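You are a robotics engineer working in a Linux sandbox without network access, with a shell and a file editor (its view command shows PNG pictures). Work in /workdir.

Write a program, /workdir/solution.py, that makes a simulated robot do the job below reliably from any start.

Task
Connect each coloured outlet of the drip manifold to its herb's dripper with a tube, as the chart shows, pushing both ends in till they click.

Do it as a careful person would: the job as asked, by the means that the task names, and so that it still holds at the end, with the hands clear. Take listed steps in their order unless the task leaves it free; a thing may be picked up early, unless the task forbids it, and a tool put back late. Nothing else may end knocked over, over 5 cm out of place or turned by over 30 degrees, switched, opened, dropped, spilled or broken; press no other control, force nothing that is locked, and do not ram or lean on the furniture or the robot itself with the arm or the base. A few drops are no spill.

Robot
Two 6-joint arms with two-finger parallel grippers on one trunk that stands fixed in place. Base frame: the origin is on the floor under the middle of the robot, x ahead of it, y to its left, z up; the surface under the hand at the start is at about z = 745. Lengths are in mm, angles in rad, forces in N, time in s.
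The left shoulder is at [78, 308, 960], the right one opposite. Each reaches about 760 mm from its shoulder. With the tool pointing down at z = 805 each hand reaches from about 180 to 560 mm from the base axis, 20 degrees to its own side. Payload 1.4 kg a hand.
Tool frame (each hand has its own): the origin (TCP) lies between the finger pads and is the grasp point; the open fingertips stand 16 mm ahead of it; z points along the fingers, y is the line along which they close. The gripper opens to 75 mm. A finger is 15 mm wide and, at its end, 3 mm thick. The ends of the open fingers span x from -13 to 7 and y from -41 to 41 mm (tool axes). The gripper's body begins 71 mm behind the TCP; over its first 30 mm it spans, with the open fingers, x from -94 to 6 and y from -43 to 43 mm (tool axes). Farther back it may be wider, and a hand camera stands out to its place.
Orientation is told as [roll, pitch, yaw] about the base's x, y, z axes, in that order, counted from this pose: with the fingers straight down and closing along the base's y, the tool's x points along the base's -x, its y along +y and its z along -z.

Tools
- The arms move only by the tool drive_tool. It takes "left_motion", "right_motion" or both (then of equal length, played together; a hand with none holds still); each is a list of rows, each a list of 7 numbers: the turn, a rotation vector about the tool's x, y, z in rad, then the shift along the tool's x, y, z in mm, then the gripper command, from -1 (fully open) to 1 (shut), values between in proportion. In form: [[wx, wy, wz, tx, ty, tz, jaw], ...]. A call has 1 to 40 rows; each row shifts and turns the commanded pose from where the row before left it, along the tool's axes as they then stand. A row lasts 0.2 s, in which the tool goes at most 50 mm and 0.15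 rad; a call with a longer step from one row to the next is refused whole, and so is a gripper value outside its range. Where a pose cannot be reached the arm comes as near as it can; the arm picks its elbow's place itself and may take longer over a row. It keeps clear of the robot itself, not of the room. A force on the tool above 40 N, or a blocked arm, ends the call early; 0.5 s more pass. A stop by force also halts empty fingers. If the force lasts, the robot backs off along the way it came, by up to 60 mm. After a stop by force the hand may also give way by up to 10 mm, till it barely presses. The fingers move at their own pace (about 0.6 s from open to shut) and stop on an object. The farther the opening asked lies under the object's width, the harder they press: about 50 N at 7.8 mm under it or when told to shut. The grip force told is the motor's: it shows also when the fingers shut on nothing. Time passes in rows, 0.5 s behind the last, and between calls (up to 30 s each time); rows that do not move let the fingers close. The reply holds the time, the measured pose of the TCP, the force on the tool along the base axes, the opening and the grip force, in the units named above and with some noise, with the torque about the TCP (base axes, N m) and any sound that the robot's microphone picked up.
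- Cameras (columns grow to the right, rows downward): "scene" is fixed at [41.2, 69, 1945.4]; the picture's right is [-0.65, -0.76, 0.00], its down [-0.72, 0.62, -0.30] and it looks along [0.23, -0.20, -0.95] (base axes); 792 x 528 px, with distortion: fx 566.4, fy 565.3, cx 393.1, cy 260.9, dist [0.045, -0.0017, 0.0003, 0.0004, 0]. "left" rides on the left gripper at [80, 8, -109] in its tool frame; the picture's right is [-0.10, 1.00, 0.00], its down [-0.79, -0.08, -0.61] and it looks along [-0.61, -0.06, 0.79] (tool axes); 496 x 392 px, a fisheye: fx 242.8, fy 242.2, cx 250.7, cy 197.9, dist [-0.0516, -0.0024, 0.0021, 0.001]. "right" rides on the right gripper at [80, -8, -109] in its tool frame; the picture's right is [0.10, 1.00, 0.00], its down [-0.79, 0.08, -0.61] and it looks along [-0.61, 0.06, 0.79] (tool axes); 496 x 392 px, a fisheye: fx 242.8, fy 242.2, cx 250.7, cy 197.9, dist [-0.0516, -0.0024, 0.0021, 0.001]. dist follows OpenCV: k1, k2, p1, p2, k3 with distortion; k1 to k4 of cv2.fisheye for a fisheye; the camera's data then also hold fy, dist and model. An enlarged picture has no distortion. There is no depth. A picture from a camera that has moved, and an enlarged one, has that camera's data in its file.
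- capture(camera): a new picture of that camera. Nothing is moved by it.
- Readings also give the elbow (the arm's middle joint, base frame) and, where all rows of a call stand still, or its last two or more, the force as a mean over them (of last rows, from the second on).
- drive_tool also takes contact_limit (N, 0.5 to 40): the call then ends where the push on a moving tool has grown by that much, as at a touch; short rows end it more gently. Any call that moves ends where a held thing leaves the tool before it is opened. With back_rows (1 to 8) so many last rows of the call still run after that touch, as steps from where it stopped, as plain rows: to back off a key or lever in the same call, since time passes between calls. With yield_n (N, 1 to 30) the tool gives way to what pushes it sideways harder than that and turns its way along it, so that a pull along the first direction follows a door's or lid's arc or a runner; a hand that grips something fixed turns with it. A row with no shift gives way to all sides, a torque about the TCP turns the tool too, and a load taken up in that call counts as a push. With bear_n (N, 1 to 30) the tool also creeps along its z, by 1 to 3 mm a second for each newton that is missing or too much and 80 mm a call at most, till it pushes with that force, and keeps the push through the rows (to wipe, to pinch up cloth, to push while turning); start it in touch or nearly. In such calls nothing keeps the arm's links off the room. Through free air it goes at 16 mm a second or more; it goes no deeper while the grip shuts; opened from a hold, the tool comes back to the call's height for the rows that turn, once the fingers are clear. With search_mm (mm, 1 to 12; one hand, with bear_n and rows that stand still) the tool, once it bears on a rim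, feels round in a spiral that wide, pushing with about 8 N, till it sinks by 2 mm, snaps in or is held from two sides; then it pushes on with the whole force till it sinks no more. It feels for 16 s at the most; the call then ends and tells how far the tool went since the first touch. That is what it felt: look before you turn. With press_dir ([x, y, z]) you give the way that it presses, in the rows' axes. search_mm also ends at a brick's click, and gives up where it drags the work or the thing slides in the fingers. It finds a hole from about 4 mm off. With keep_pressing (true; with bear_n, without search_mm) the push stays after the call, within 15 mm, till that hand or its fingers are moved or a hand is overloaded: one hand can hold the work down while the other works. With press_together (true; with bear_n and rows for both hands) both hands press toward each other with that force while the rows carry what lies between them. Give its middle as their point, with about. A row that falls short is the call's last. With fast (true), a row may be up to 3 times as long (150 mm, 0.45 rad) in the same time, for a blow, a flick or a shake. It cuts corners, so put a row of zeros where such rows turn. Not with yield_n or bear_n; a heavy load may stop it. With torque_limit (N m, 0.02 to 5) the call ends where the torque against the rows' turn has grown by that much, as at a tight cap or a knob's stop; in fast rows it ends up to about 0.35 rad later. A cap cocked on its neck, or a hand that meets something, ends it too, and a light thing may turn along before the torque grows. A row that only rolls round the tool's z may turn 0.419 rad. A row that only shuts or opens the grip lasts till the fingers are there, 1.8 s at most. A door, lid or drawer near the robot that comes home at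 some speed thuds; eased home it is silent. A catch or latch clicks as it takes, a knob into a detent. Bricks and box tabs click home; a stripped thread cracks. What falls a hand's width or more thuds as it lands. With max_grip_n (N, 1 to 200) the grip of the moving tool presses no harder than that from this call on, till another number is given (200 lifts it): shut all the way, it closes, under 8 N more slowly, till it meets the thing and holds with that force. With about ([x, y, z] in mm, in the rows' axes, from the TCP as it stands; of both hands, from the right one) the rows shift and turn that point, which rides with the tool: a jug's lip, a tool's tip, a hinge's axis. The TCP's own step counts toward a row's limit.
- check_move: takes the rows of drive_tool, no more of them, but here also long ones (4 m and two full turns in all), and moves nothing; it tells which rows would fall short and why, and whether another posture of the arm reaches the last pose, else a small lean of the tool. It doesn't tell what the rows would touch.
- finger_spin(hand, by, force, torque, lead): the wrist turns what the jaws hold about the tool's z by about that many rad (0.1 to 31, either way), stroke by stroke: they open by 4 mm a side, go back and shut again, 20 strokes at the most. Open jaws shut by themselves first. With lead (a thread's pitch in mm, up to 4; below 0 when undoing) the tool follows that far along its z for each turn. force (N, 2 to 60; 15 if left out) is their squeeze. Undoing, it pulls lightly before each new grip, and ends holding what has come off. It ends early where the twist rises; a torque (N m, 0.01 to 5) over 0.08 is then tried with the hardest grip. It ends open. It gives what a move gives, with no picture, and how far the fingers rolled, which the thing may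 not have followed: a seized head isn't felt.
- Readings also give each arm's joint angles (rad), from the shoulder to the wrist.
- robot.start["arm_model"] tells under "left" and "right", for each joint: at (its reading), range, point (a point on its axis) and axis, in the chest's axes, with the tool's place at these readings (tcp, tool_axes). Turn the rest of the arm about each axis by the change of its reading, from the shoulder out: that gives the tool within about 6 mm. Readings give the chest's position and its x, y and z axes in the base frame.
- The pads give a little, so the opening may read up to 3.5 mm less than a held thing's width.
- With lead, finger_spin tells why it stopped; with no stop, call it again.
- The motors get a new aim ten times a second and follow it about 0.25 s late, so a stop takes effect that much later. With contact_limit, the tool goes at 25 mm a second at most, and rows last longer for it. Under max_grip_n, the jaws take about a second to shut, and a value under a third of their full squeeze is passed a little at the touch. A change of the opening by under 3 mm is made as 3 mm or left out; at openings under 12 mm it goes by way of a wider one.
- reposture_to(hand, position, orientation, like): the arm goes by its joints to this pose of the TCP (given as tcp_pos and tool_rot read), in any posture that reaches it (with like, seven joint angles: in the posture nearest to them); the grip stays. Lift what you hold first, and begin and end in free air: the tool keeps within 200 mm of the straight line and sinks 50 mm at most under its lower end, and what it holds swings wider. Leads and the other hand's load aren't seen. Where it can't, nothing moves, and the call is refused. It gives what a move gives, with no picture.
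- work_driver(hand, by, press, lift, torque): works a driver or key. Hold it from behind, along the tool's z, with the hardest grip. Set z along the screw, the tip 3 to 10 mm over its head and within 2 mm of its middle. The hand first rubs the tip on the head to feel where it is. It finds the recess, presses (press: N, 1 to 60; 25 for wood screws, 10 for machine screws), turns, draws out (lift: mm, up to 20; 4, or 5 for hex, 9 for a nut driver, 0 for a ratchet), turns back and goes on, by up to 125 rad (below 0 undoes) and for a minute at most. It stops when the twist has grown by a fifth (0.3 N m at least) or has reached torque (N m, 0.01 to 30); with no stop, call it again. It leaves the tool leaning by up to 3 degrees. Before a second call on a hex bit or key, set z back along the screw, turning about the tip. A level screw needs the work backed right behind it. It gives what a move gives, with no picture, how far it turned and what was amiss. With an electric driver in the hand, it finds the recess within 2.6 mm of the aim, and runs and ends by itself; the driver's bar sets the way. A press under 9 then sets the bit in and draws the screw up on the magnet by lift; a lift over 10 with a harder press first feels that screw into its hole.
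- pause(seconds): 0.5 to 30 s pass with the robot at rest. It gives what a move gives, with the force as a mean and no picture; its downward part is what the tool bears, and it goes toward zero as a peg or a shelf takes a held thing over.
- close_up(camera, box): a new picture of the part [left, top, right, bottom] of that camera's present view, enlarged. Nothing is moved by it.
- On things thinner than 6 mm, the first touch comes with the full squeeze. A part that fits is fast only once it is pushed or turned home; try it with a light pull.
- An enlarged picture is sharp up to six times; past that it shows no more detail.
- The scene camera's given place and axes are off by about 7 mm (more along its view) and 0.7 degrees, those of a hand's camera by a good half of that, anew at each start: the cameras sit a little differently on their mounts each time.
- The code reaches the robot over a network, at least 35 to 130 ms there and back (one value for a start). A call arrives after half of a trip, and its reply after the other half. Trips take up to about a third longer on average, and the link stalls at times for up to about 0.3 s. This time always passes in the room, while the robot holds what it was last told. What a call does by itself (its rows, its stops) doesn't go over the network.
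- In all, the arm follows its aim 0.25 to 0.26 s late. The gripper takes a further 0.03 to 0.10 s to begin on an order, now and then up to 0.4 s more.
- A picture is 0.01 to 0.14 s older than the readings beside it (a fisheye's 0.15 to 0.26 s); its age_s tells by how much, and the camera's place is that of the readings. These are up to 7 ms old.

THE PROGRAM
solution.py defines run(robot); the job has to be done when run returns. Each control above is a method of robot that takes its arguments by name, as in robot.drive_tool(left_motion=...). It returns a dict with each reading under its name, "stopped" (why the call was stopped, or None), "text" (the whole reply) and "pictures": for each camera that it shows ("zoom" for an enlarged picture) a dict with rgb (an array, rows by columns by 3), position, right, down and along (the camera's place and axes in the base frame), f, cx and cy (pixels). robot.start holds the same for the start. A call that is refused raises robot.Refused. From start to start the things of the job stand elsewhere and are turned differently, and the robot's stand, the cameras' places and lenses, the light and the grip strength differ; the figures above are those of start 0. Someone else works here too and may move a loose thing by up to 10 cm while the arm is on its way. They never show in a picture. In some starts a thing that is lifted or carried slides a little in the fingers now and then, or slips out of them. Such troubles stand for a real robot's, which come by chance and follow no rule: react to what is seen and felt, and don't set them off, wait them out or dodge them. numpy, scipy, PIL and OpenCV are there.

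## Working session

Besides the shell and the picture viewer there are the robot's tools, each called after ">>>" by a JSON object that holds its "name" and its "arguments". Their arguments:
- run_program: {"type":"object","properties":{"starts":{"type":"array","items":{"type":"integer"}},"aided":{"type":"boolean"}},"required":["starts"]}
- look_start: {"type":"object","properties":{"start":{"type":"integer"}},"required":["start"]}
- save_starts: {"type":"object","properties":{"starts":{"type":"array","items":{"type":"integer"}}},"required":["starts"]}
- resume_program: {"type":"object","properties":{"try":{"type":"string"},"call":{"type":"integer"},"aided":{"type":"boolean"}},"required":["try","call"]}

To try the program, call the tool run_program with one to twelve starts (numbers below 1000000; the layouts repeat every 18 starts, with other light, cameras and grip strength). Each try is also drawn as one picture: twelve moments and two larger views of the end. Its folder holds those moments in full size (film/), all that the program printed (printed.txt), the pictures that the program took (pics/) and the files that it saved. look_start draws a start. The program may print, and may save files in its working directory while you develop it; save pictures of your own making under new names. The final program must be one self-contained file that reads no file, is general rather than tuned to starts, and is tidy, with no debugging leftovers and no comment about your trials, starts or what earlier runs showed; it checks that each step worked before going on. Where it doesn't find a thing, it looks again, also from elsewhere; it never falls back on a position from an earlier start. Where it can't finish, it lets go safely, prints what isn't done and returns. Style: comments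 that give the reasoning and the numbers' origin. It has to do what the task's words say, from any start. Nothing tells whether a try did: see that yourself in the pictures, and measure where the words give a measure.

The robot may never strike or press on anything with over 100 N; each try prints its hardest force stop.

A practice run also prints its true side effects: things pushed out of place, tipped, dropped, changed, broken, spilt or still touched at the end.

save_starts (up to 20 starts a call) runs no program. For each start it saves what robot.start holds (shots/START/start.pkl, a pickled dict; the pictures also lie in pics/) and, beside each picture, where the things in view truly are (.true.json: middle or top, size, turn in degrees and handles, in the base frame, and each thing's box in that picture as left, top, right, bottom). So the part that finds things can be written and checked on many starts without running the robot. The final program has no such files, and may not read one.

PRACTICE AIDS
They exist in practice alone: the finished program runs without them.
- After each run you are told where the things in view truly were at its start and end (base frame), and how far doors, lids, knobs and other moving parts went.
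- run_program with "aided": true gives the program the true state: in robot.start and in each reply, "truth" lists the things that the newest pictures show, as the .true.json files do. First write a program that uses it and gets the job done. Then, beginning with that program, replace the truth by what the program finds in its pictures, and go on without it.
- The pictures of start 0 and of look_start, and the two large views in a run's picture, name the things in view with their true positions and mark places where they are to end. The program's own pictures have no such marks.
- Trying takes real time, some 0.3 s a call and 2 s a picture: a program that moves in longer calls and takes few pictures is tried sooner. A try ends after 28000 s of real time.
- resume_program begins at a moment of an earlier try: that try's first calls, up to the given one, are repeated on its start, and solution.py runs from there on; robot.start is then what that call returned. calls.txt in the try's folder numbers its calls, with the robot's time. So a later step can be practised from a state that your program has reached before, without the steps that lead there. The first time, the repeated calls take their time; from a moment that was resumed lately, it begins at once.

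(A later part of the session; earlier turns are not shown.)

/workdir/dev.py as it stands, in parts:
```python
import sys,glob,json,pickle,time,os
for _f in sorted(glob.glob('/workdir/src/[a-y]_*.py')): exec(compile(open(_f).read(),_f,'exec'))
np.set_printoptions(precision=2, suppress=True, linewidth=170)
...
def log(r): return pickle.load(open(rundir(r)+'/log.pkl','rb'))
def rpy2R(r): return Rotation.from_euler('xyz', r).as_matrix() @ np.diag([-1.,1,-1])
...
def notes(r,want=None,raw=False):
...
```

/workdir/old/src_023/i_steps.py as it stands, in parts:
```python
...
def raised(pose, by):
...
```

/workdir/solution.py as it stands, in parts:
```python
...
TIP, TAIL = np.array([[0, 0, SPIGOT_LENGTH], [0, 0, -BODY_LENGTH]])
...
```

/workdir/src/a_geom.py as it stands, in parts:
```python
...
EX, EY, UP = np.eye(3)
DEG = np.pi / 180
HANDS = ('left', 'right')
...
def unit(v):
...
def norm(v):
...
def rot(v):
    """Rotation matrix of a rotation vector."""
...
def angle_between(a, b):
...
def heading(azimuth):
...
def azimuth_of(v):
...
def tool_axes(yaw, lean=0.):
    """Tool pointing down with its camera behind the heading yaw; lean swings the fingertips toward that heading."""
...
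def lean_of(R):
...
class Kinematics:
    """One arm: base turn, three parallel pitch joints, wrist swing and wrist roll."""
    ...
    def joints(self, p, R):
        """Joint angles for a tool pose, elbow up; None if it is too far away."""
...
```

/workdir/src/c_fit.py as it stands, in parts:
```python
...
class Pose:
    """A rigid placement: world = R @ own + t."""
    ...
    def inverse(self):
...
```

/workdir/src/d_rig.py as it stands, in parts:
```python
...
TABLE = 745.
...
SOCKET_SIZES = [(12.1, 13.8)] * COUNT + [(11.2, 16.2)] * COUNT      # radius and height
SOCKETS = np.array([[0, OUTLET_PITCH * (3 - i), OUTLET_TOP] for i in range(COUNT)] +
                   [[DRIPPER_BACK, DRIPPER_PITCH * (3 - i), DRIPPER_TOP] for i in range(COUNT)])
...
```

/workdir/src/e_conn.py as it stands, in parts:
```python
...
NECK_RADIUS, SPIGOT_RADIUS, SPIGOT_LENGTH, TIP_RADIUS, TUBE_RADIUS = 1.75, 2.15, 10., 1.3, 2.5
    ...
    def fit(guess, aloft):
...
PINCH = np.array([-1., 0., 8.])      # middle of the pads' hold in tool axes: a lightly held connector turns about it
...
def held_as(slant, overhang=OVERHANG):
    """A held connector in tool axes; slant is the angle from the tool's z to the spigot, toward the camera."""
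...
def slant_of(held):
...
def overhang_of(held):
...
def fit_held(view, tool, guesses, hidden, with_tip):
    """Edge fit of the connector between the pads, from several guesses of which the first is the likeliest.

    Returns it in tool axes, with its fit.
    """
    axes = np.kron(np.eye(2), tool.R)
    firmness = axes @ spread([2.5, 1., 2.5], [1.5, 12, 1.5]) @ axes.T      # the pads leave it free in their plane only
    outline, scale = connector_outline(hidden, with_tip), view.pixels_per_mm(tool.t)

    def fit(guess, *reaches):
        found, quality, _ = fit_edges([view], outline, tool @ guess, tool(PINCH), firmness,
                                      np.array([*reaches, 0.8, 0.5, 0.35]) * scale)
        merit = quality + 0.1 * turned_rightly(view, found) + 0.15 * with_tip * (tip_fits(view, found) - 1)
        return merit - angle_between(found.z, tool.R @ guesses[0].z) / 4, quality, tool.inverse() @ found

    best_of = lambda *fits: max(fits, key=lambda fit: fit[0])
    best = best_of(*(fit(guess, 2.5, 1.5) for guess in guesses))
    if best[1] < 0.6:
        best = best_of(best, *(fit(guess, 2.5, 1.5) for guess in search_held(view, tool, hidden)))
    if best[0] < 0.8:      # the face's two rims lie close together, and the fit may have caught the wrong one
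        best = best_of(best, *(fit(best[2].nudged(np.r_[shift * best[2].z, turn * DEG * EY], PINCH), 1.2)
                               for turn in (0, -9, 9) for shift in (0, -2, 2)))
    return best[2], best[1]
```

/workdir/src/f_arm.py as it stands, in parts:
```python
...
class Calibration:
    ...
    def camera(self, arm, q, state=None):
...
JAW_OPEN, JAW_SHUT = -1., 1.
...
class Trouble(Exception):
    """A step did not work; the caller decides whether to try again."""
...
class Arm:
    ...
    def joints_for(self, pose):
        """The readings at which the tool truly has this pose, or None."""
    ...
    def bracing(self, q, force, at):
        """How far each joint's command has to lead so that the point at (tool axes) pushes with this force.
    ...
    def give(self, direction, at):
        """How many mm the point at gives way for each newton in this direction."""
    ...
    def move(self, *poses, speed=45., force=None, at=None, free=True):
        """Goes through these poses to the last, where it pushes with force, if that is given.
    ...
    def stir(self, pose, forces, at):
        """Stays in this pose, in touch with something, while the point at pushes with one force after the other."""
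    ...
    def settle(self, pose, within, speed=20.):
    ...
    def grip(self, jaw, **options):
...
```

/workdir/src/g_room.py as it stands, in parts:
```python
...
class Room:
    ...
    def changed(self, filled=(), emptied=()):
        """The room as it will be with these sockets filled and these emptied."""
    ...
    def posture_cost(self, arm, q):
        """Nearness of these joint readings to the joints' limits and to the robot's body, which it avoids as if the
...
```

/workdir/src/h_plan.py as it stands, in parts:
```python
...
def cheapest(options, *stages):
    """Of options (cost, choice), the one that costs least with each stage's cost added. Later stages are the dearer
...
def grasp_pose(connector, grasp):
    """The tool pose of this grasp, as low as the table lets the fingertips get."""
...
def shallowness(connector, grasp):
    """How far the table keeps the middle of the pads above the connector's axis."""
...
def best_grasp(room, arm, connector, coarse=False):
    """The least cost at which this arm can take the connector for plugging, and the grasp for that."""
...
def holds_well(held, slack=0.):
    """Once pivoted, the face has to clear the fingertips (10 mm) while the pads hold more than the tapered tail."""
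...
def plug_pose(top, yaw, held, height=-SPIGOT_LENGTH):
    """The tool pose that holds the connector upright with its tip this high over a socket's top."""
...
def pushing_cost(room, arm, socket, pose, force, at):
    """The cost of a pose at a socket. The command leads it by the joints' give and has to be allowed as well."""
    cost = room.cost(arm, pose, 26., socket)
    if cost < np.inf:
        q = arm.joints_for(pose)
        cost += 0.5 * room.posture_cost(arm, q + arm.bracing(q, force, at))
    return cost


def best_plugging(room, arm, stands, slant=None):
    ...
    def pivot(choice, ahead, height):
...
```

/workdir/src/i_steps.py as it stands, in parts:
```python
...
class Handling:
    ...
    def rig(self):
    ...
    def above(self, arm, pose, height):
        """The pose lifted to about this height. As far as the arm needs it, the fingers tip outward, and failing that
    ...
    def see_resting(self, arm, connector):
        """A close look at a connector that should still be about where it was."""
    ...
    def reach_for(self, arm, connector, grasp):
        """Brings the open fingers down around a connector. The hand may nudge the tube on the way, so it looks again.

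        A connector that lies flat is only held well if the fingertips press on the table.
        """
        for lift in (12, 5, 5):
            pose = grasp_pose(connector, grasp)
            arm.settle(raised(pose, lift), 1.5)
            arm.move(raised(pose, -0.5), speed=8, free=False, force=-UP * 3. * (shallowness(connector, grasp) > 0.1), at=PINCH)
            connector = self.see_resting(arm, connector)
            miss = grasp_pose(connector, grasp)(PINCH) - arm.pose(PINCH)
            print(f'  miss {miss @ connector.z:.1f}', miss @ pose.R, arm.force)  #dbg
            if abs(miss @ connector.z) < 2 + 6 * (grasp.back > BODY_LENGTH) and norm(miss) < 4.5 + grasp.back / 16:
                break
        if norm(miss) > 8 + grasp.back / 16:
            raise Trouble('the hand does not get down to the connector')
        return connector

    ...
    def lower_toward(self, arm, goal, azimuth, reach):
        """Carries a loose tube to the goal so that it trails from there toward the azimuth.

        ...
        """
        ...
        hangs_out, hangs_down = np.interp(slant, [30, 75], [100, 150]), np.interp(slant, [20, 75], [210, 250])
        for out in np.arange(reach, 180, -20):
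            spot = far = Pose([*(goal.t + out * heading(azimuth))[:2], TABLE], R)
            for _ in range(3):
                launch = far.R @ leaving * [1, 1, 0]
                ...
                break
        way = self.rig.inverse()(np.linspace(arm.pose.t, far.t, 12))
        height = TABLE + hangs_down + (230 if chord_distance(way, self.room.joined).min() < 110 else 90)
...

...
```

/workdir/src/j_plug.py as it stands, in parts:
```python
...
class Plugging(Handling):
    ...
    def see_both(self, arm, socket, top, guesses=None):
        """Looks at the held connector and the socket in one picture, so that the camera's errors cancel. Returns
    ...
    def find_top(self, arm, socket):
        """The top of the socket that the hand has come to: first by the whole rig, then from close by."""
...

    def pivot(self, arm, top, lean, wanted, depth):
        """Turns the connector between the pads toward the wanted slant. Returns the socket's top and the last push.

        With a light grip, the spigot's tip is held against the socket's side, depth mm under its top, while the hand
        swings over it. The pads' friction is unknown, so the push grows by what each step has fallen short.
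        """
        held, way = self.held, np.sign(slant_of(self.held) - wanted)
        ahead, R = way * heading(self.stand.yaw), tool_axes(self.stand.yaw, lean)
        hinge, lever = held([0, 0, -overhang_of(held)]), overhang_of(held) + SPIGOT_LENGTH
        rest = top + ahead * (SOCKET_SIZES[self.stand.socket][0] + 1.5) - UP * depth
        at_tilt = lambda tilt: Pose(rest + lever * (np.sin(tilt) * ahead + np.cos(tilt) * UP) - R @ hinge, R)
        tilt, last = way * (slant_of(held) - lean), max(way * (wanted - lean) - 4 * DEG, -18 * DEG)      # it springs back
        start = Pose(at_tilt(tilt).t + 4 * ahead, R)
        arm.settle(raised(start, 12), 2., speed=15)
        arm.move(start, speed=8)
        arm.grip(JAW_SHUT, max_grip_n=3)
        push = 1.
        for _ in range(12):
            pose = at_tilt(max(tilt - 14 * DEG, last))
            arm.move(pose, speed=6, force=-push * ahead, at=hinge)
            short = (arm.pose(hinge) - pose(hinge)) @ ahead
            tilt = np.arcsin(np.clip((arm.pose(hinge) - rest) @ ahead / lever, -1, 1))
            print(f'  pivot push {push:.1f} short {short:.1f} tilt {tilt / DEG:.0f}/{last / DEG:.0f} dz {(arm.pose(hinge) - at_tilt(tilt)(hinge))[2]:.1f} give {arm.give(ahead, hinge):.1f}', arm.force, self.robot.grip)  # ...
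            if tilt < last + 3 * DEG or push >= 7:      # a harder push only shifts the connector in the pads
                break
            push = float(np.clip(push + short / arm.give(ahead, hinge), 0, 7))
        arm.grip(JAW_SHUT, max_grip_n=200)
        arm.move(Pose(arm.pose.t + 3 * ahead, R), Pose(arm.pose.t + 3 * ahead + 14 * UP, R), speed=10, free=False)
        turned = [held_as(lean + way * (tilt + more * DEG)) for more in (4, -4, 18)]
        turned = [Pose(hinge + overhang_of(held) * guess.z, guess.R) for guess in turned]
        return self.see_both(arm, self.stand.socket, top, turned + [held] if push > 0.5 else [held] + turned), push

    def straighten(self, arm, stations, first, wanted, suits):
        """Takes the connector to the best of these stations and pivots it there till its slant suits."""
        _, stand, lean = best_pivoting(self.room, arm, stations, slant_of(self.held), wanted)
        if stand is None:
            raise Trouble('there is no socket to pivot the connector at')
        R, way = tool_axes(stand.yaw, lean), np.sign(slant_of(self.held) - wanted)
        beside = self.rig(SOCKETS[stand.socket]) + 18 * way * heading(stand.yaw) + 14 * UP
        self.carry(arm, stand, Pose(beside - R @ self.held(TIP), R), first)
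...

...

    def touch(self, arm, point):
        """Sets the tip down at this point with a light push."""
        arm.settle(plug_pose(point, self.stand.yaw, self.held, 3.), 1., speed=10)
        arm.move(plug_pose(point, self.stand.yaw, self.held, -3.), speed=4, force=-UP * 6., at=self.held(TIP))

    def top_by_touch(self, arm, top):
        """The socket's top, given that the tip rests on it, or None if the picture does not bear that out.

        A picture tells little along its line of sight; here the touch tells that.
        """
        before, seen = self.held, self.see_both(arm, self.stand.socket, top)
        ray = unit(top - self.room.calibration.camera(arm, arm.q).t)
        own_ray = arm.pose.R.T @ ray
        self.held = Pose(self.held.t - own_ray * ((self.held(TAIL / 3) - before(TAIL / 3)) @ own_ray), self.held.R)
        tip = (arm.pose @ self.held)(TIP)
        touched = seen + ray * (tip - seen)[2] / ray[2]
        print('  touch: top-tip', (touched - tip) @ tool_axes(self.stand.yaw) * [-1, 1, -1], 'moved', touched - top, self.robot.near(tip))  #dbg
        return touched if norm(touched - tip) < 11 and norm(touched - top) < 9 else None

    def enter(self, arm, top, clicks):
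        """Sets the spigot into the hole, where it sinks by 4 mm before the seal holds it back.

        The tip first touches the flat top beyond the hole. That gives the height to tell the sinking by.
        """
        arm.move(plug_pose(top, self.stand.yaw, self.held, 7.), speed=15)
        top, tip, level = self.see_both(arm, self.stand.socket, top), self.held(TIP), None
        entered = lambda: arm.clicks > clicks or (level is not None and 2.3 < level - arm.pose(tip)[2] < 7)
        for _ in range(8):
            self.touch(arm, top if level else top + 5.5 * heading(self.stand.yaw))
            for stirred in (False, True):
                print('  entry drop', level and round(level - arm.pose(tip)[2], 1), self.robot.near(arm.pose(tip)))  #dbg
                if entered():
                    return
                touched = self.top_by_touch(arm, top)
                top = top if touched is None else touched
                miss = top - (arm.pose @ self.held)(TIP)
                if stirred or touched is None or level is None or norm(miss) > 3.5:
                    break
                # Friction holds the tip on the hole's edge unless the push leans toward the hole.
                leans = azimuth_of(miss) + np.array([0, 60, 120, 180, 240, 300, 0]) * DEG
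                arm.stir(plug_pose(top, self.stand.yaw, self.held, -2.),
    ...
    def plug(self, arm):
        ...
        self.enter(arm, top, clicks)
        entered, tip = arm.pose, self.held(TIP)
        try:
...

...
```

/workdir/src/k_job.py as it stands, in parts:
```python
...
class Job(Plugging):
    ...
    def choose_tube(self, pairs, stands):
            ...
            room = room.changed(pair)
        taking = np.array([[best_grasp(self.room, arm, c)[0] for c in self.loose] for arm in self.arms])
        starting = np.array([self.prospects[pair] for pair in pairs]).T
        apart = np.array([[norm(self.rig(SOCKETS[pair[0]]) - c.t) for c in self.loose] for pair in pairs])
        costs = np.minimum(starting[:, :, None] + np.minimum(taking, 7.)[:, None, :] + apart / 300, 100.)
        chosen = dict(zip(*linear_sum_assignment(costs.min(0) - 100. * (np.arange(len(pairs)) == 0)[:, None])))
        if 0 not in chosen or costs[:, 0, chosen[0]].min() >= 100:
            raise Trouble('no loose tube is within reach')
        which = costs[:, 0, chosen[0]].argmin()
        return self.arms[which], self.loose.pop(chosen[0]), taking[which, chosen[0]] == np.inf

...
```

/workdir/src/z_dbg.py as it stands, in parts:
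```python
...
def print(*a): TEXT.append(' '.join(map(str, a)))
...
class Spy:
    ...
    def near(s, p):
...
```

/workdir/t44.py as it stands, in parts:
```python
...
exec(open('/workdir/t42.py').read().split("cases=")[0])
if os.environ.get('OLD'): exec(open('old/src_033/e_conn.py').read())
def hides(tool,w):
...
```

View /workdir/v/a.png

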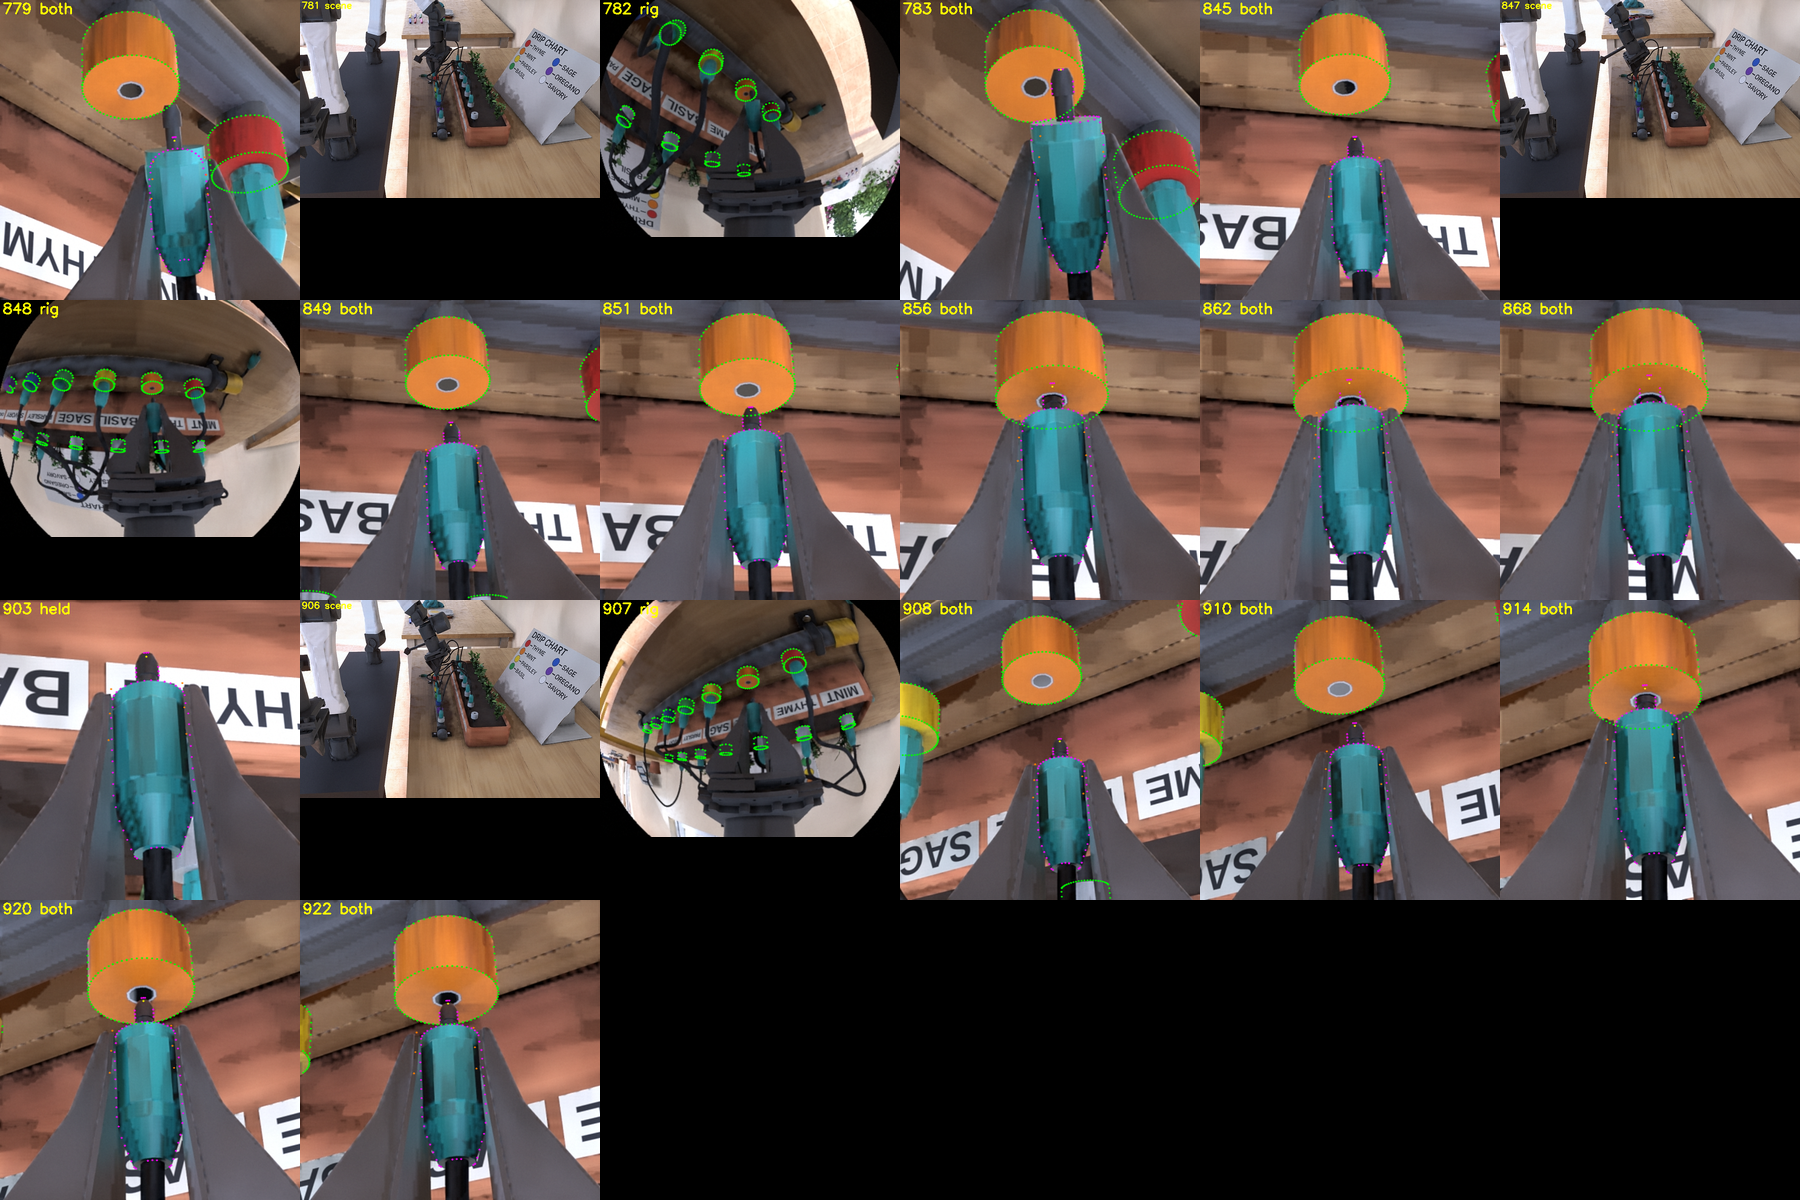

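```bash
cd /workdir; cat > t46.py <<'E'
exec(open('/workdir/dev.py').read())
rows=[]
for run in sys.argv[1:]:
    L=log(run); N={n:k for tag,n,d,k in notes(run,lambda t:t[0]=='both',raw=True)}
    kin={h:Kinematics(L[0][2],h) for h in HANDS}
    aim={h:Pose(L[0][2][h+'_tcp_pos'],rpy2R(L[0][2][h+'_tool_rot'])) for h in HANDS}; last={}; lastaim={}
    held=None
    for i,(name,k,r) in enumerate(L):
        if i in N: held=N[i]['tool'].inverse()@N[i]['conn']
        for h in HANDS:
            if h+'_motion' in k:
                a0=aim[h]
                for row in k[h+'_motion']: aim[h]=aim[h]@Pose(row[3:6],rot(row[:3]))
                rd=Pose(r[h+'_tcp_pos'],rpy2R(r[h+'_tool_rot']))
                steps=np.array(k[h+'_motion'])
                if held is not None and h in last and len(steps)>4 and np.linalg.norm(steps[:,3:6],axis=1).max()<4.1 and (aim[h].t-a0.t)[2]<-10:
                    tip=held(TIP); Y=tool_axes(azimuth_of(-rd.R[:,0]))*[-1,1,-1]
                    d=(rd(tip)-last[h](tip))@Y; c=(aim[h](tip)-a0(tip))@Y
                    rows.append([*d,*c]); print(run,i,h[0],'moved',d,'cmd',c,'F',np.array(r[h+'_wrist_force'])@Y)
                last[h]=rd
                if r['stopped'] or 'short by' in r['text']: aim[h]=rd
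rows=np.array(rows); print(len(rows),rows.mean(0),rows.std(0))
for a in (0,1): print(np.polyfit(rows[:,3+a],rows[:,a],1), np.std(rows[:,a]-np.polyval(np.polyfit(rows[:,3+a],rows[:,a],1),rows[:,3+a])))
E
python t46.py 33:2 33:13 | awk 'NR<=36 || !/moved/'
```

```text
33:2 73 r moved [-1.75  2.36 -5.64] cmd [-13.75  13.74 -23.69] F [-0.09  1.07  7.  ]
33:2 77 r moved [-0.53 -0.57 -5.89] cmd [-12.25  14.5  -25.72] F [-0.06 -0.19  6.7 ]
33:2 126 l moved [-0.34 -1.84 -6.63] cmd [ -5.34 -12.07 -25.26] F [-0.04 -1.14  6.3 ]
33:2 132 l moved [ 0.92 -1.79 -8.36] cmd [ -1.48 -13.01 -28.85] F [-0.37 -0.51  7.4 ]
33:2 196 l moved [-0.23 -1.77 -2.4 ] cmd [-17.83 -10.33 -28.44] F [-2.18 -0.96  9.1 ]
33:2 202 l moved [-0.11 -1.42 -1.82] cmd [-22.01 -11.22 -31.01] F [-2.11  0.12  9.  ]
33:2 208 l moved [-1.55 -2.   -3.15] cmd [-26.87 -12.64 -36.85] F [-0.79 -1.2   9.8 ]
33:2 215 l moved [-1.77 -1.53 -4.01] cmd [-19.81 -10.47 -29.32] F [1.05 0.25 8.9 ]
33:2 219 l moved [-0.53 -2.27 -3.17] cmd [-22.6  -10.21 -32.  ] F [ 0.88  0.47 10.2 ]
33:2 270 r moved [-2.32  1.68 -3.83] cmd [ -6.78   9.49 -26.66] F [0.07 0.94 5.9 ]
33:2 275 r moved [-1.85 -0.5  -7.2 ] cmd [ -5.65   9.89 -29.3 ] F [-0.65 -6.47  7.4 ]
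33:2 358 l moved [ 0.01 -3.22 -3.19] cmd [-12.73 -18.66 -40.18] F [-2.61 -7.34  6.1 ]
33:2 364 l moved [-0.59 -0.08 -1.97] cmd [-12.5  -14.95 -34.85] F [1.25 1.94 8.6 ]
33:2 416 r moved [ 0.21 -1.14 -4.28] cmd [ -3.86 -11.88 -28.09] F [-1.24  1.72  8.1 ]
33:2 422 r moved [-1.08 -0.3  -6.63] cmd [ -4.23 -13.61 -30.44] F [ 0.07 -0.07  6.  ]
33:2 473 l moved [-1.25  5.93 -7.34] cmd [  0.34  16.8  -21.14] F [-1.04 -0.36  6.7 ]
33:2 479 l moved [-0.96  2.67 -7.79] cmd [ -2.75  14.94 -18.41] F [0.95 2.85 7.  ]
33:2 550 l moved [ 0.94 -0.99 -2.61] cmd [  3.76 -13.87 -25.23] F [-0.19  0.37  8.7 ]
33:2 555 l moved [ 0.62 -1.37 -3.8 ] cmd [  4.75 -10.32 -22.27] F [0.43 0.11 8.2 ]
33:2 561 l moved [ 0.41 -1.03 -3.69] cmd [  4.41 -13.03 -25.52] F [-0.52 -2.3   7.5 ]
33:2 569 l moved [ 0.14 -2.23 -3.77] cmd [  4.3  -12.96 -23.71] F [-0.75  0.41 10.3 ]
33:2 682 r moved [ 0.57 -1.8  -4.  ] cmd [  1.98  -9.12 -14.79] F [-0.42 -1.76  8.4 ]
33:2 687 r moved [-0.56 -0.5  -6.3 ] cmd [  3.49  -9.31 -16.83] F [0.18 0.68 6.9 ]
33:2 736 r moved [-1.28  1.06 -6.31] cmd [ -3.85   8.65 -23.74] F [-1.26 -2.5   6.6 ]
33:2 742 r moved [-1.77  0.43 -7.1 ] cmd [ -3.69   8.88 -23.48] F [-0.28 -1.33  5.7 ]
33:2 820 l moved [-0.8   2.21 -5.19] cmd [ -0.    16.45 -26.55] F [ 0.2 -0.2  6.9]
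33:2 824 l moved [-1.4  -0.05 -7.43] cmd [  1.06  14.36 -23.06] F [-1.12 -1.18  7.9 ]
33:2 874 l moved [-3.13  1.72 -5.69] cmd [ -5.    12.68 -18.64] F [-0.5  -1.11  9.2 ]
33:2 879 l moved [-1.34  0.67 -5.87] cmd [ -3.21  12.25 -20.21] F [0.93 0.78 7.2 ]
33:2 939 r moved [-0.9  -0.88 -4.57] cmd [  0.19  -9.93 -23.3 ] F [-0.28  1.59  9.  ]
33:2 944 r moved [ 0.91 -0.58 -7.18] cmd [  2.74  -8.79 -21.66] F [-0.7   0.06  6.5 ]
33:2 1025 r moved [-2.77 -0.96 -6.68] cmd [-26.39 -16.2  -36.54] F [-0.04 -0.2   0.8 ]
33:2 1243 r moved [-1.3  -1.03 -5.25] cmd [ -4.52 -11.47 -20.61] F [0.23 0.56 7.2 ]
33:2 1247 r moved [-1.51 -1.76 -3.74] cmd [ -6.68 -11.83 -20.81] F [-1.44 -0.65  9.6 ]
33:2 1252 r moved [-0.94 -1.29 -5.81] cmd [ -5.3  -11.07 -20.19] F [0.1  0.75 4.3 ]
33:13 76 r moved [-2.3   2.12 -8.29] cmd [-15.66  14.84 -31.21] F [-1.04  0.08  6.3 ]
81 [ -1.15  -0.2   -4.93  -9.76  -0.95 -25.57] [ 1.24  1.52  2.48  9.9  11.16  6.69]
[ 0.06 -0.57] 1.084378449349154
[ 0.09 -0.11] 1.097487208757193
```

```bash
cd /workdir; python - <<'E'
import re
def sub(f,a,b,n=1):
    s=open('/workdir/src/'+f).read(); assert s.count(a)>=1,(f,a); open('/workdir/src/'+f,'w').write(s.replace(a,b))
def between(f,a,b,new):
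    s=open('/workdir/src/'+f).read(); i=s.index(a); j=s.index(b,i) if b else len(s); open('/workdir/src/'+f,'w').write(s[:i]+new+s[j:])
sub('e_conn.py','''from several guesses of which the first is the likeliest.

    Returns it in tool axes, with its fit.
    """''','''from several guesses. Returns it in tool axes, with its fit."""''')
sub('e_conn.py',"return merit - angle_between(found.z, tool.R @ guesses[0].z) / 4, quality, tool.inverse() @ found",
"surprise = min(angle_between(found.z, tool.R @ guess.z) for guess in guesses) / 4\n        return merit - surprise, quality, tool.inverse() @ found")
between('j_plug.py','    def pivot(self','    def straighten(','''    def pivot(self, arm, top, lean, wanted, depth):
        """Turns the connector between the pads toward the wanted slant. Returns the socket's top and the last push.

        With a light grip, the spigot's tip is held against the socket's side, at least depth mm under its top, while
        the hand swings over it. The pads' friction is unknown, so the push grows by what each step has fallen short.
        """
        held, way = self.held, np.sign(slant_of(self.held) - wanted)
        ahead, R = way * heading(self.stand.yaw), tool_axes(self.stand.yaw, lean)
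        hinge, lever = held([0, 0, -overhang_of(held)]), overhang_of(held) + SPIGOT_LENGTH
        rest = top + ahead * (SOCKET_SIZES[self.stand.socket][0] + 1.5)

        def at_tilt(tilt):      # while the connector leans, its face leaves room for the tip to lie deeper
            deep = depth + np.interp(tilt / DEG, [-10, 35], [0, 3])
            return rest - deep * UP + lever * (np.sin(tilt) * ahead + np.cos(tilt) * UP)

        tilt, last = way * (slant_of(held) - lean), max(way * (wanted - lean) - 4 * DEG, -18 * DEG)      # it springs back
        start = Pose(at_tilt(tilt) + 4 * ahead - R @ hinge, R)
        arm.move(raised(start, 14), speed=15)
        arm.settle(start, 1.8, speed=8)
        arm.grip(JAW_SHUT, max_grip_n=3)
        push, drift = 1., np.zeros(3)
        for _ in range(12):
            aim = at_tilt(max(tilt - 14 * DEG, last))
            aim[2] = (aim + at_tilt(tilt))[2] / 2      # a hand that rose ahead of the turn would lift the tip over the rim
            arm.move(Pose(aim - drift - R @ hinge, R), speed=6, force=-push * ahead, at=hinge)
            short = (arm.pose(hinge) - aim) @ ahead
            tilt = np.arcsin(np.clip((arm.pose(hinge) - rest) @ ahead / lever, -1, 1))
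            drift = np.clip(drift + 0.6 * (arm.pose(hinge) - at_tilt(tilt)), -5, 5)
            print(f'  pivot push {push:.1f} short {short:.1f} tilt {tilt / DEG:.0f}/{last / DEG:.0f} off', (arm.pose(hinge) - at_tilt(tilt)) @ tool_axes(self.stand.yaw) * [-1, 1, -1], f'give {arm.give(ahead, hinge):.1f}', self.robot.grip)  #dbg
            if tilt < last + 3 * DEG or push >= 7:      # a harder push only shifts the connector in the pads
                break
            push = float(np.clip(push + short / arm.give(ahead, hinge), 0, 7))
        arm.grip(JAW_SHUT, max_grip_n=200)
        arm.move(Pose(arm.pose.t + 3 * ahead, R), Pose(arm.pose.t + 3 * ahead + 14 * UP, R), speed=10, free=False)
        turned = [held_as(lean + way * (tilt + more * DEG)) for more in (4, 18)]
        turned = [Pose(hinge + overhang_of(held) * guess.z, guess.R) for guess in turned]
        return self.see_both(arm, self.stand.socket, top, turned + [held] if push > 0.5 else [held] + turned), push

''')
between('j_plug.py','    def touch(self','        entered, tip = arm.pose','''    def touch(self, arm, point):
        """Sets the tip down at this point, and only then lets it push lightly: in free air, the push's lead would
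        take it aside."""
        arm.settle(plug_pose(point, self.stand.yaw, self.held, 3.), 1., speed=10)
        down = plug_pose(point, self.stand.yaw, self.held, -4.)
        arm.move(down, down, down, speed=4, force=-UP * 6., at=self.held(TIP))

    def top_at_level(self, arm, top, level):
        """The socket's top by a new picture, given its height, or None if the picture does not bear that out.

        A picture tells little along its line of sight; here the height tells that.
        """
        before, seen = self.held, self.see_both(arm, self.stand.socket, top)
        ray = unit(top - self.room.calibration.camera(arm, arm.q).t)
        own_ray = arm.pose.R.T @ ray
        self.held = Pose(self.held.t - own_ray * ((self.held(TIP) - before(TIP)) @ own_ray), self.held.R)
        tip = (arm.pose @ self.held)(TIP)
        found = seen + ray * (level + (tip - arm.pose(before(TIP)))[2] - seen[2]) / ray[2]
        print('  touch: top-tip', (found - tip) @ tool_axes(self.stand.yaw) * [-1, 1, -1], 'moved', found - top, self.robot.near(tip))  #dbg
        return found if norm(found - tip) < 11 and norm(found - top) < 9 else None

    def enter(self, arm, top, clicks):
        """Sets the spigot into the hole, where it sinks by 4 mm before the seal holds it back.

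        The tip first touches the flat top beside the hole. That gives the height to tell the sinking by.
        """
        tip, level, yaw = self.held(TIP), None, self.stand.yaw
        sunk = lambda: level - arm.pose(tip)[2]
        for turn in range(8):
            beside = level is None
            self.touch(arm, top + beside * 6 * heading(yaw + (-1) ** turn * np.pi / 2))
            level = arm.pose(tip)[2] if beside else max(level, arm.pose(tip)[2] - 0.5)
            for stirred in (False, True):
                print(f'  entry drop {sunk():.1f}', self.robot.near(arm.pose(tip)))  #dbg
                if arm.clicks > clicks or 2.5 < sunk() < 7:
                    return
                found = self.top_at_level(arm, top, level + arm.pose.R[2] @ (self.held(TIP) - tip))
                top = top if found is None else found
                miss = (top - (arm.pose @ self.held)(TIP)) * [1, 1, 0]
                if found is None or beside or norm(miss) > 3.5:
                    break
                if stirred and sunk() > 1.3 and norm(miss) < 2:
                    return
                if not stirred:      # friction holds the tip on the hole's edge unless the push leans toward the hole
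                    leans = azimuth_of(miss) + np.array([0, 60, 120, 180, 240, 300, 0]) * DEG
                    arm.stir(plug_pose(top, yaw, self.held, -2.), [2.5 * heading(a) - 4 * UP for a in leans] + [-6 * UP], tip)
            arm.move(raised(arm.pose, 15 if found is None else 5), speed=10, free=False)
            if found is None or sunk() > 7 or (beside and abs(miss @ heading(yaw + np.pi / 2)) < 3):
                top, level = self.see_both(arm, self.stand.socket, top), None
            self.check_hold()
        raise Trouble('the spigot does not find the hole')

    def check_hold(self):
        """The hand's lean was chosen for the connector's slant, so that must not have changed."""
        if not holds_well(self.held, 2.5) or abs(slant_of(self.held) - lean_of(self.attempt.R)) > 10 * DEG:
            raise Trouble('the connector has moved in the fingers')

    def plug(self, arm):
        """From a little above the socket to the click; then the hand lets go and backs off."""
        top, clicks = self.find_top(arm, self.stand.socket), arm.clicks
        self.check_hold()
        arm.move(plug_pose(top, self.stand.yaw, self.held, 7.), speed=15)
        top = self.see_both(arm, self.stand.socket, top)
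        self.check_hold()
        self.enter(arm, top, clicks)
''')
between('i_steps.py','        for lift in (12, 5, 5):','            print(f\'  miss','''        lead = np.zeros(3)
        for lift in (12, 5, 5):
            pose = grasp_pose(connector, grasp)
            arm.settle(raised(pose, lift), 1.5)
            down = Pose(pose.t + lead - UP, pose.R)
            arm.move(down, down, speed=8, free=False, force=-UP * 3. * (shallowness(connector, grasp) > 0.1), at=PINCH)
            lead += 0.7 * np.clip(pose(PINCH) - arm.pose(PINCH), -4, 4) * [1, 1, 0]
            connector = self.see_resting(arm, connector)
            miss = grasp_pose(connector, grasp)(PINCH) - arm.pose(PINCH)
''')
between('i_steps.py','        for out in np.arange(reach, 180, -20):','        way = self.rig.inverse()(np.linspace(arm.pose.t, far.t, 12))','''        options = []
        for out in np.arange(reach, 100, -20):
            spot = np.array([*(goal.t + out * heading(azimuth))[:2], TABLE + hangs_down - 40])
            far = Pose(spot, R)
            for _ in range(3):
                far = self.above(arm, Pose(spot - hangs_out * unit(far.R @ leaving * [1, 1, 0]), R), spot[2] + 60)
            launch = far.R @ leaving * [1, 1, 0]
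            miss = norm((far.t + hangs_out * unit(launch) - spot)[:2])
            cost = (reach - out) / 100 + miss / 15 + 2 * (norm(launch) < 0.4) + 3 * (self.rig.inverse()(spot)[0] < -70)
            options.append((cost, far))
            if cost < (reach - out) / 100 + 0.2:
                break
        far = cheapest(options, lambda pose: 0.1 * self.room.posture_cost(arm, arm.joints_for(pose)))[1] \\
            or self.above(arm, Pose(goal.t, R), TABLE + hangs_down)
''')
sub('h_plan.py','''    """The cost of a pose at a socket. The command leads it by the joints' give and has to be allowed as well."""''',
'''    """The cost of a pose at a socket. The command leads it by the joints' give and has to be allowed as well, and so
    has the pose from which the hand comes down. A stretched arm is soft and rubs hard in its joints."""''')
sub('h_plan.py','''        cost += 0.5 * room.posture_cost(arm, q + arm.bracing(q, force, at))
''','''        cost += 0.5 * room.posture_cost(arm, q + arm.bracing(q, force, at))
        cost += 0.3 * room.posture_cost(arm, arm.joints_for(raised(pose, 26)))
        cost += (max(norm((pose.t - arm.kin.base)[:2]) - 480, 0) / 70) ** 2
''')
between('k_job.py','        taking = np.array([[best_grasp','        chosen = dict','''        taking = np.array([[best_grasp(self.room, arm, c)[0] for c in self.loose] for arm in self.arms])
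        sides = np.array([self.rig.inverse()(c.t)[1] for c in self.loose])
        moving = np.where(np.outer([1, -1], sides) > 0, 7., 30.)      # a tube is hardly moved to the other side
        starting = np.array([self.prospects[pair] for pair in pairs]).T
        # The more arches stand, the worse is a long way over them with a hanging tube.
        carrying = np.array([(1 + 0.4 * (len(self.room.joined) + i)) * ((sides - SOCKETS[list(pair), 1].mean()) / 400) ** 2
                             for i, pair in enumerate(pairs)])
        costs = np.minimum(starting[:, :, None] + np.minimum(taking, moving)[:, None, :] + carrying, 100.)
''')
E
sh mk.sh; sed -n '/def enter/,/def check_hold/p' src/j_plug.py | head -5; cat t13.py
```

```text
    def enter(self, arm, top, clicks):
        """Sets the spigot into the hole, where it sinks by 4 mm before the seal holds it back.

        The tip first touches the flat top beside the hole. That gives the height to tell the sinking by.
        """
exec(open('/workdir/dev.py').read())
from multiprocessing import Pool
class R: pass
RIG=[(284,-194),(284,-154),(338,-2),(328,-200),(328,-196),(268,-190),(379,48),(280,-248),(328,2),(282,-128),(326,0),(230,-104),(330,4),(329,98),(230,-172),(334,-10),(282,-142),(274,-154)]
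M=[1,0,4,2,3,6,5]
ORDER=list(map(int,sys.argv[1]))
def one(s):
    r=R(); r.start=start(s); arms=[Arm(r,h) for h in HANDS]; cal=Calibration(Pose([*RIG[s],745])); room=Room(cal,[(o,7+d) for o,d in enumerate(M)]); t=time.time()
    for a in arms: a.calibration=cal
    out=f'{s} {RIG[s]}'; tot=[]
    d=lambda a:f'{wrap(a)/DEG:.0f}'
    for o in ORDER:
        pair=(o,7+M[o]); LC={f:landing_costs(room.changed([f]),arms,f,sum(pair)-f) for f in pair}
        stands=sum([starting_stands(room,f,LC[f]) for f in pair],[]); LS=loose_stations(room)
        P={a:(best_plugging(room,a,stands),best_pivoting(room,a,LS,76*DEG,PUSH_SLANT)) for a in arms}
        a=min(arms,key=lambda a:P[a][0][0]+P[a][1][0]); (c,st,sl),(cp,sp,lean)=P[a]; other=max(v[0][0]+v[1][0] for v in P.values()); tot.append(c+cp)
        if st is None or sp is None: out+=f'\n   {o}: none'
        else:
            f=st.socket; sec=sum(pair)-f; r2=room.changed([f]); L=st.azimuth+0.35*wrap(st.yaw-st.azimuth); e=landing(room,f,L)
            a2=min(arms,key=lambda a:min(best_grasp(r2,a,e)[0],7)+finishing_cost(r2,a,f,sec)); c2,s2,sl2=best_plugging(r2,a2,tethered_stands(r2,f,sec)); c3,s3,_=best_pivoting(r2,a2,tethered_stations(r2,f),GRASP_SLANT,PUSH_SLANT)
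            out+=f'\n   {o}: {c+cp:.1f} ({other:.1f}) {a.hand[0]} piv {sp.socket} y{d(sp.yaw)} a{d(sp.azimuth)} [{cp:.1f}] plug {f} y{d(st.yaw)} a{d(st.azimuth)} s{d(sl)} [{best_plugging(room,a,[(0,st)])[0]:.1f}] -> {a2.hand[0]} L{d(L)} g{best_grasp(r2,a2,e)[0]:.1f}'
            if s2 and s3: out+=f' piv {s3.socket} y{d(s3.yaw)} [{c3:.1f}] plug {sec} y{d(s2.yaw)} s{d(sl2)} [{c2:.1f}] need {tube_needed(room,f,sec,s2.yaw):.0f}'
        room=room.changed(pair)
    return out+f'  t={time.time()-t:.0f}' if os.environ.get('V') else f'{s} '+' '.join(f'{x:4.1f}' for x in tot)+f' = {sum(tot):.1f}'
with Pool(2) as P:
    for o in P.map(one,list(map(int,sys.argv[2:])),1): print(o)
```

```bash
cd /workdir; ls; wc -l src/*.py; cat mk.sh; cat exp.py
```

```text
__pycache__
dev.py
exp.py
exp_body.py
exp_job.py
exp_lay.py
held2.pkl
held_cases.pkl
lg.sh
mk.sh
mont.py
old
pics
runs
shots
sn.py
sn2.py
solution.py
src
start0
t1.py
t10.py
t11.py
t12.py
t13.py
t14.py
t15.py
t16.py
t17.py
t18.py
t19.py
t2.py
t20.py
t21.py
t22.py
t23.py
t24.py
t25.py
t26.py
t3.py
t30.py
t31.py
t32.py
t33.py
t34.py
t35.py
t36.py
t37.py
t38.py
t39.py
t4.py
t40.py
t41.py
t42.py
t43.py
t44.py
t45.py
t46.py
t5.py
t6.py
t7.py
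t8.py
t9.py
v
x1.py
   134 src/a_geom.py
    74 src/b_cam.py
   104 src/c_fit.py
   140 src/d_rig.py
   323 src/e_conn.py
   255 src/f_arm.py
   134 src/g_room.py
   315 src/h_plan.py
   218 src/i_steps.py
   253 src/j_plug.py
   281 src/k_job.py
    44 src/z_dbg.py
  2275 total
cd /workdir; cat src/[a-y]_*.py src/z_dbg.py exp.py > solution.py; python -m py_compile solution.py
MAX_TROUBLES=8
M=[1,0,4,2,3,6,5]
def run(robot):
    robot=Spy(robot); J=None
    try:
        J=Job(robot); J.survey(); J.room.pairs=[(o,7+d) for o,d in enumerate(M)]
        J.connect_all()
        if J.working: J.park(J.working)
        robot.film()
    except Enough: pass
    finally: say('END', J.room and len(J.room.filled), 'cpu', round(_time.process_time())); save_log()
```

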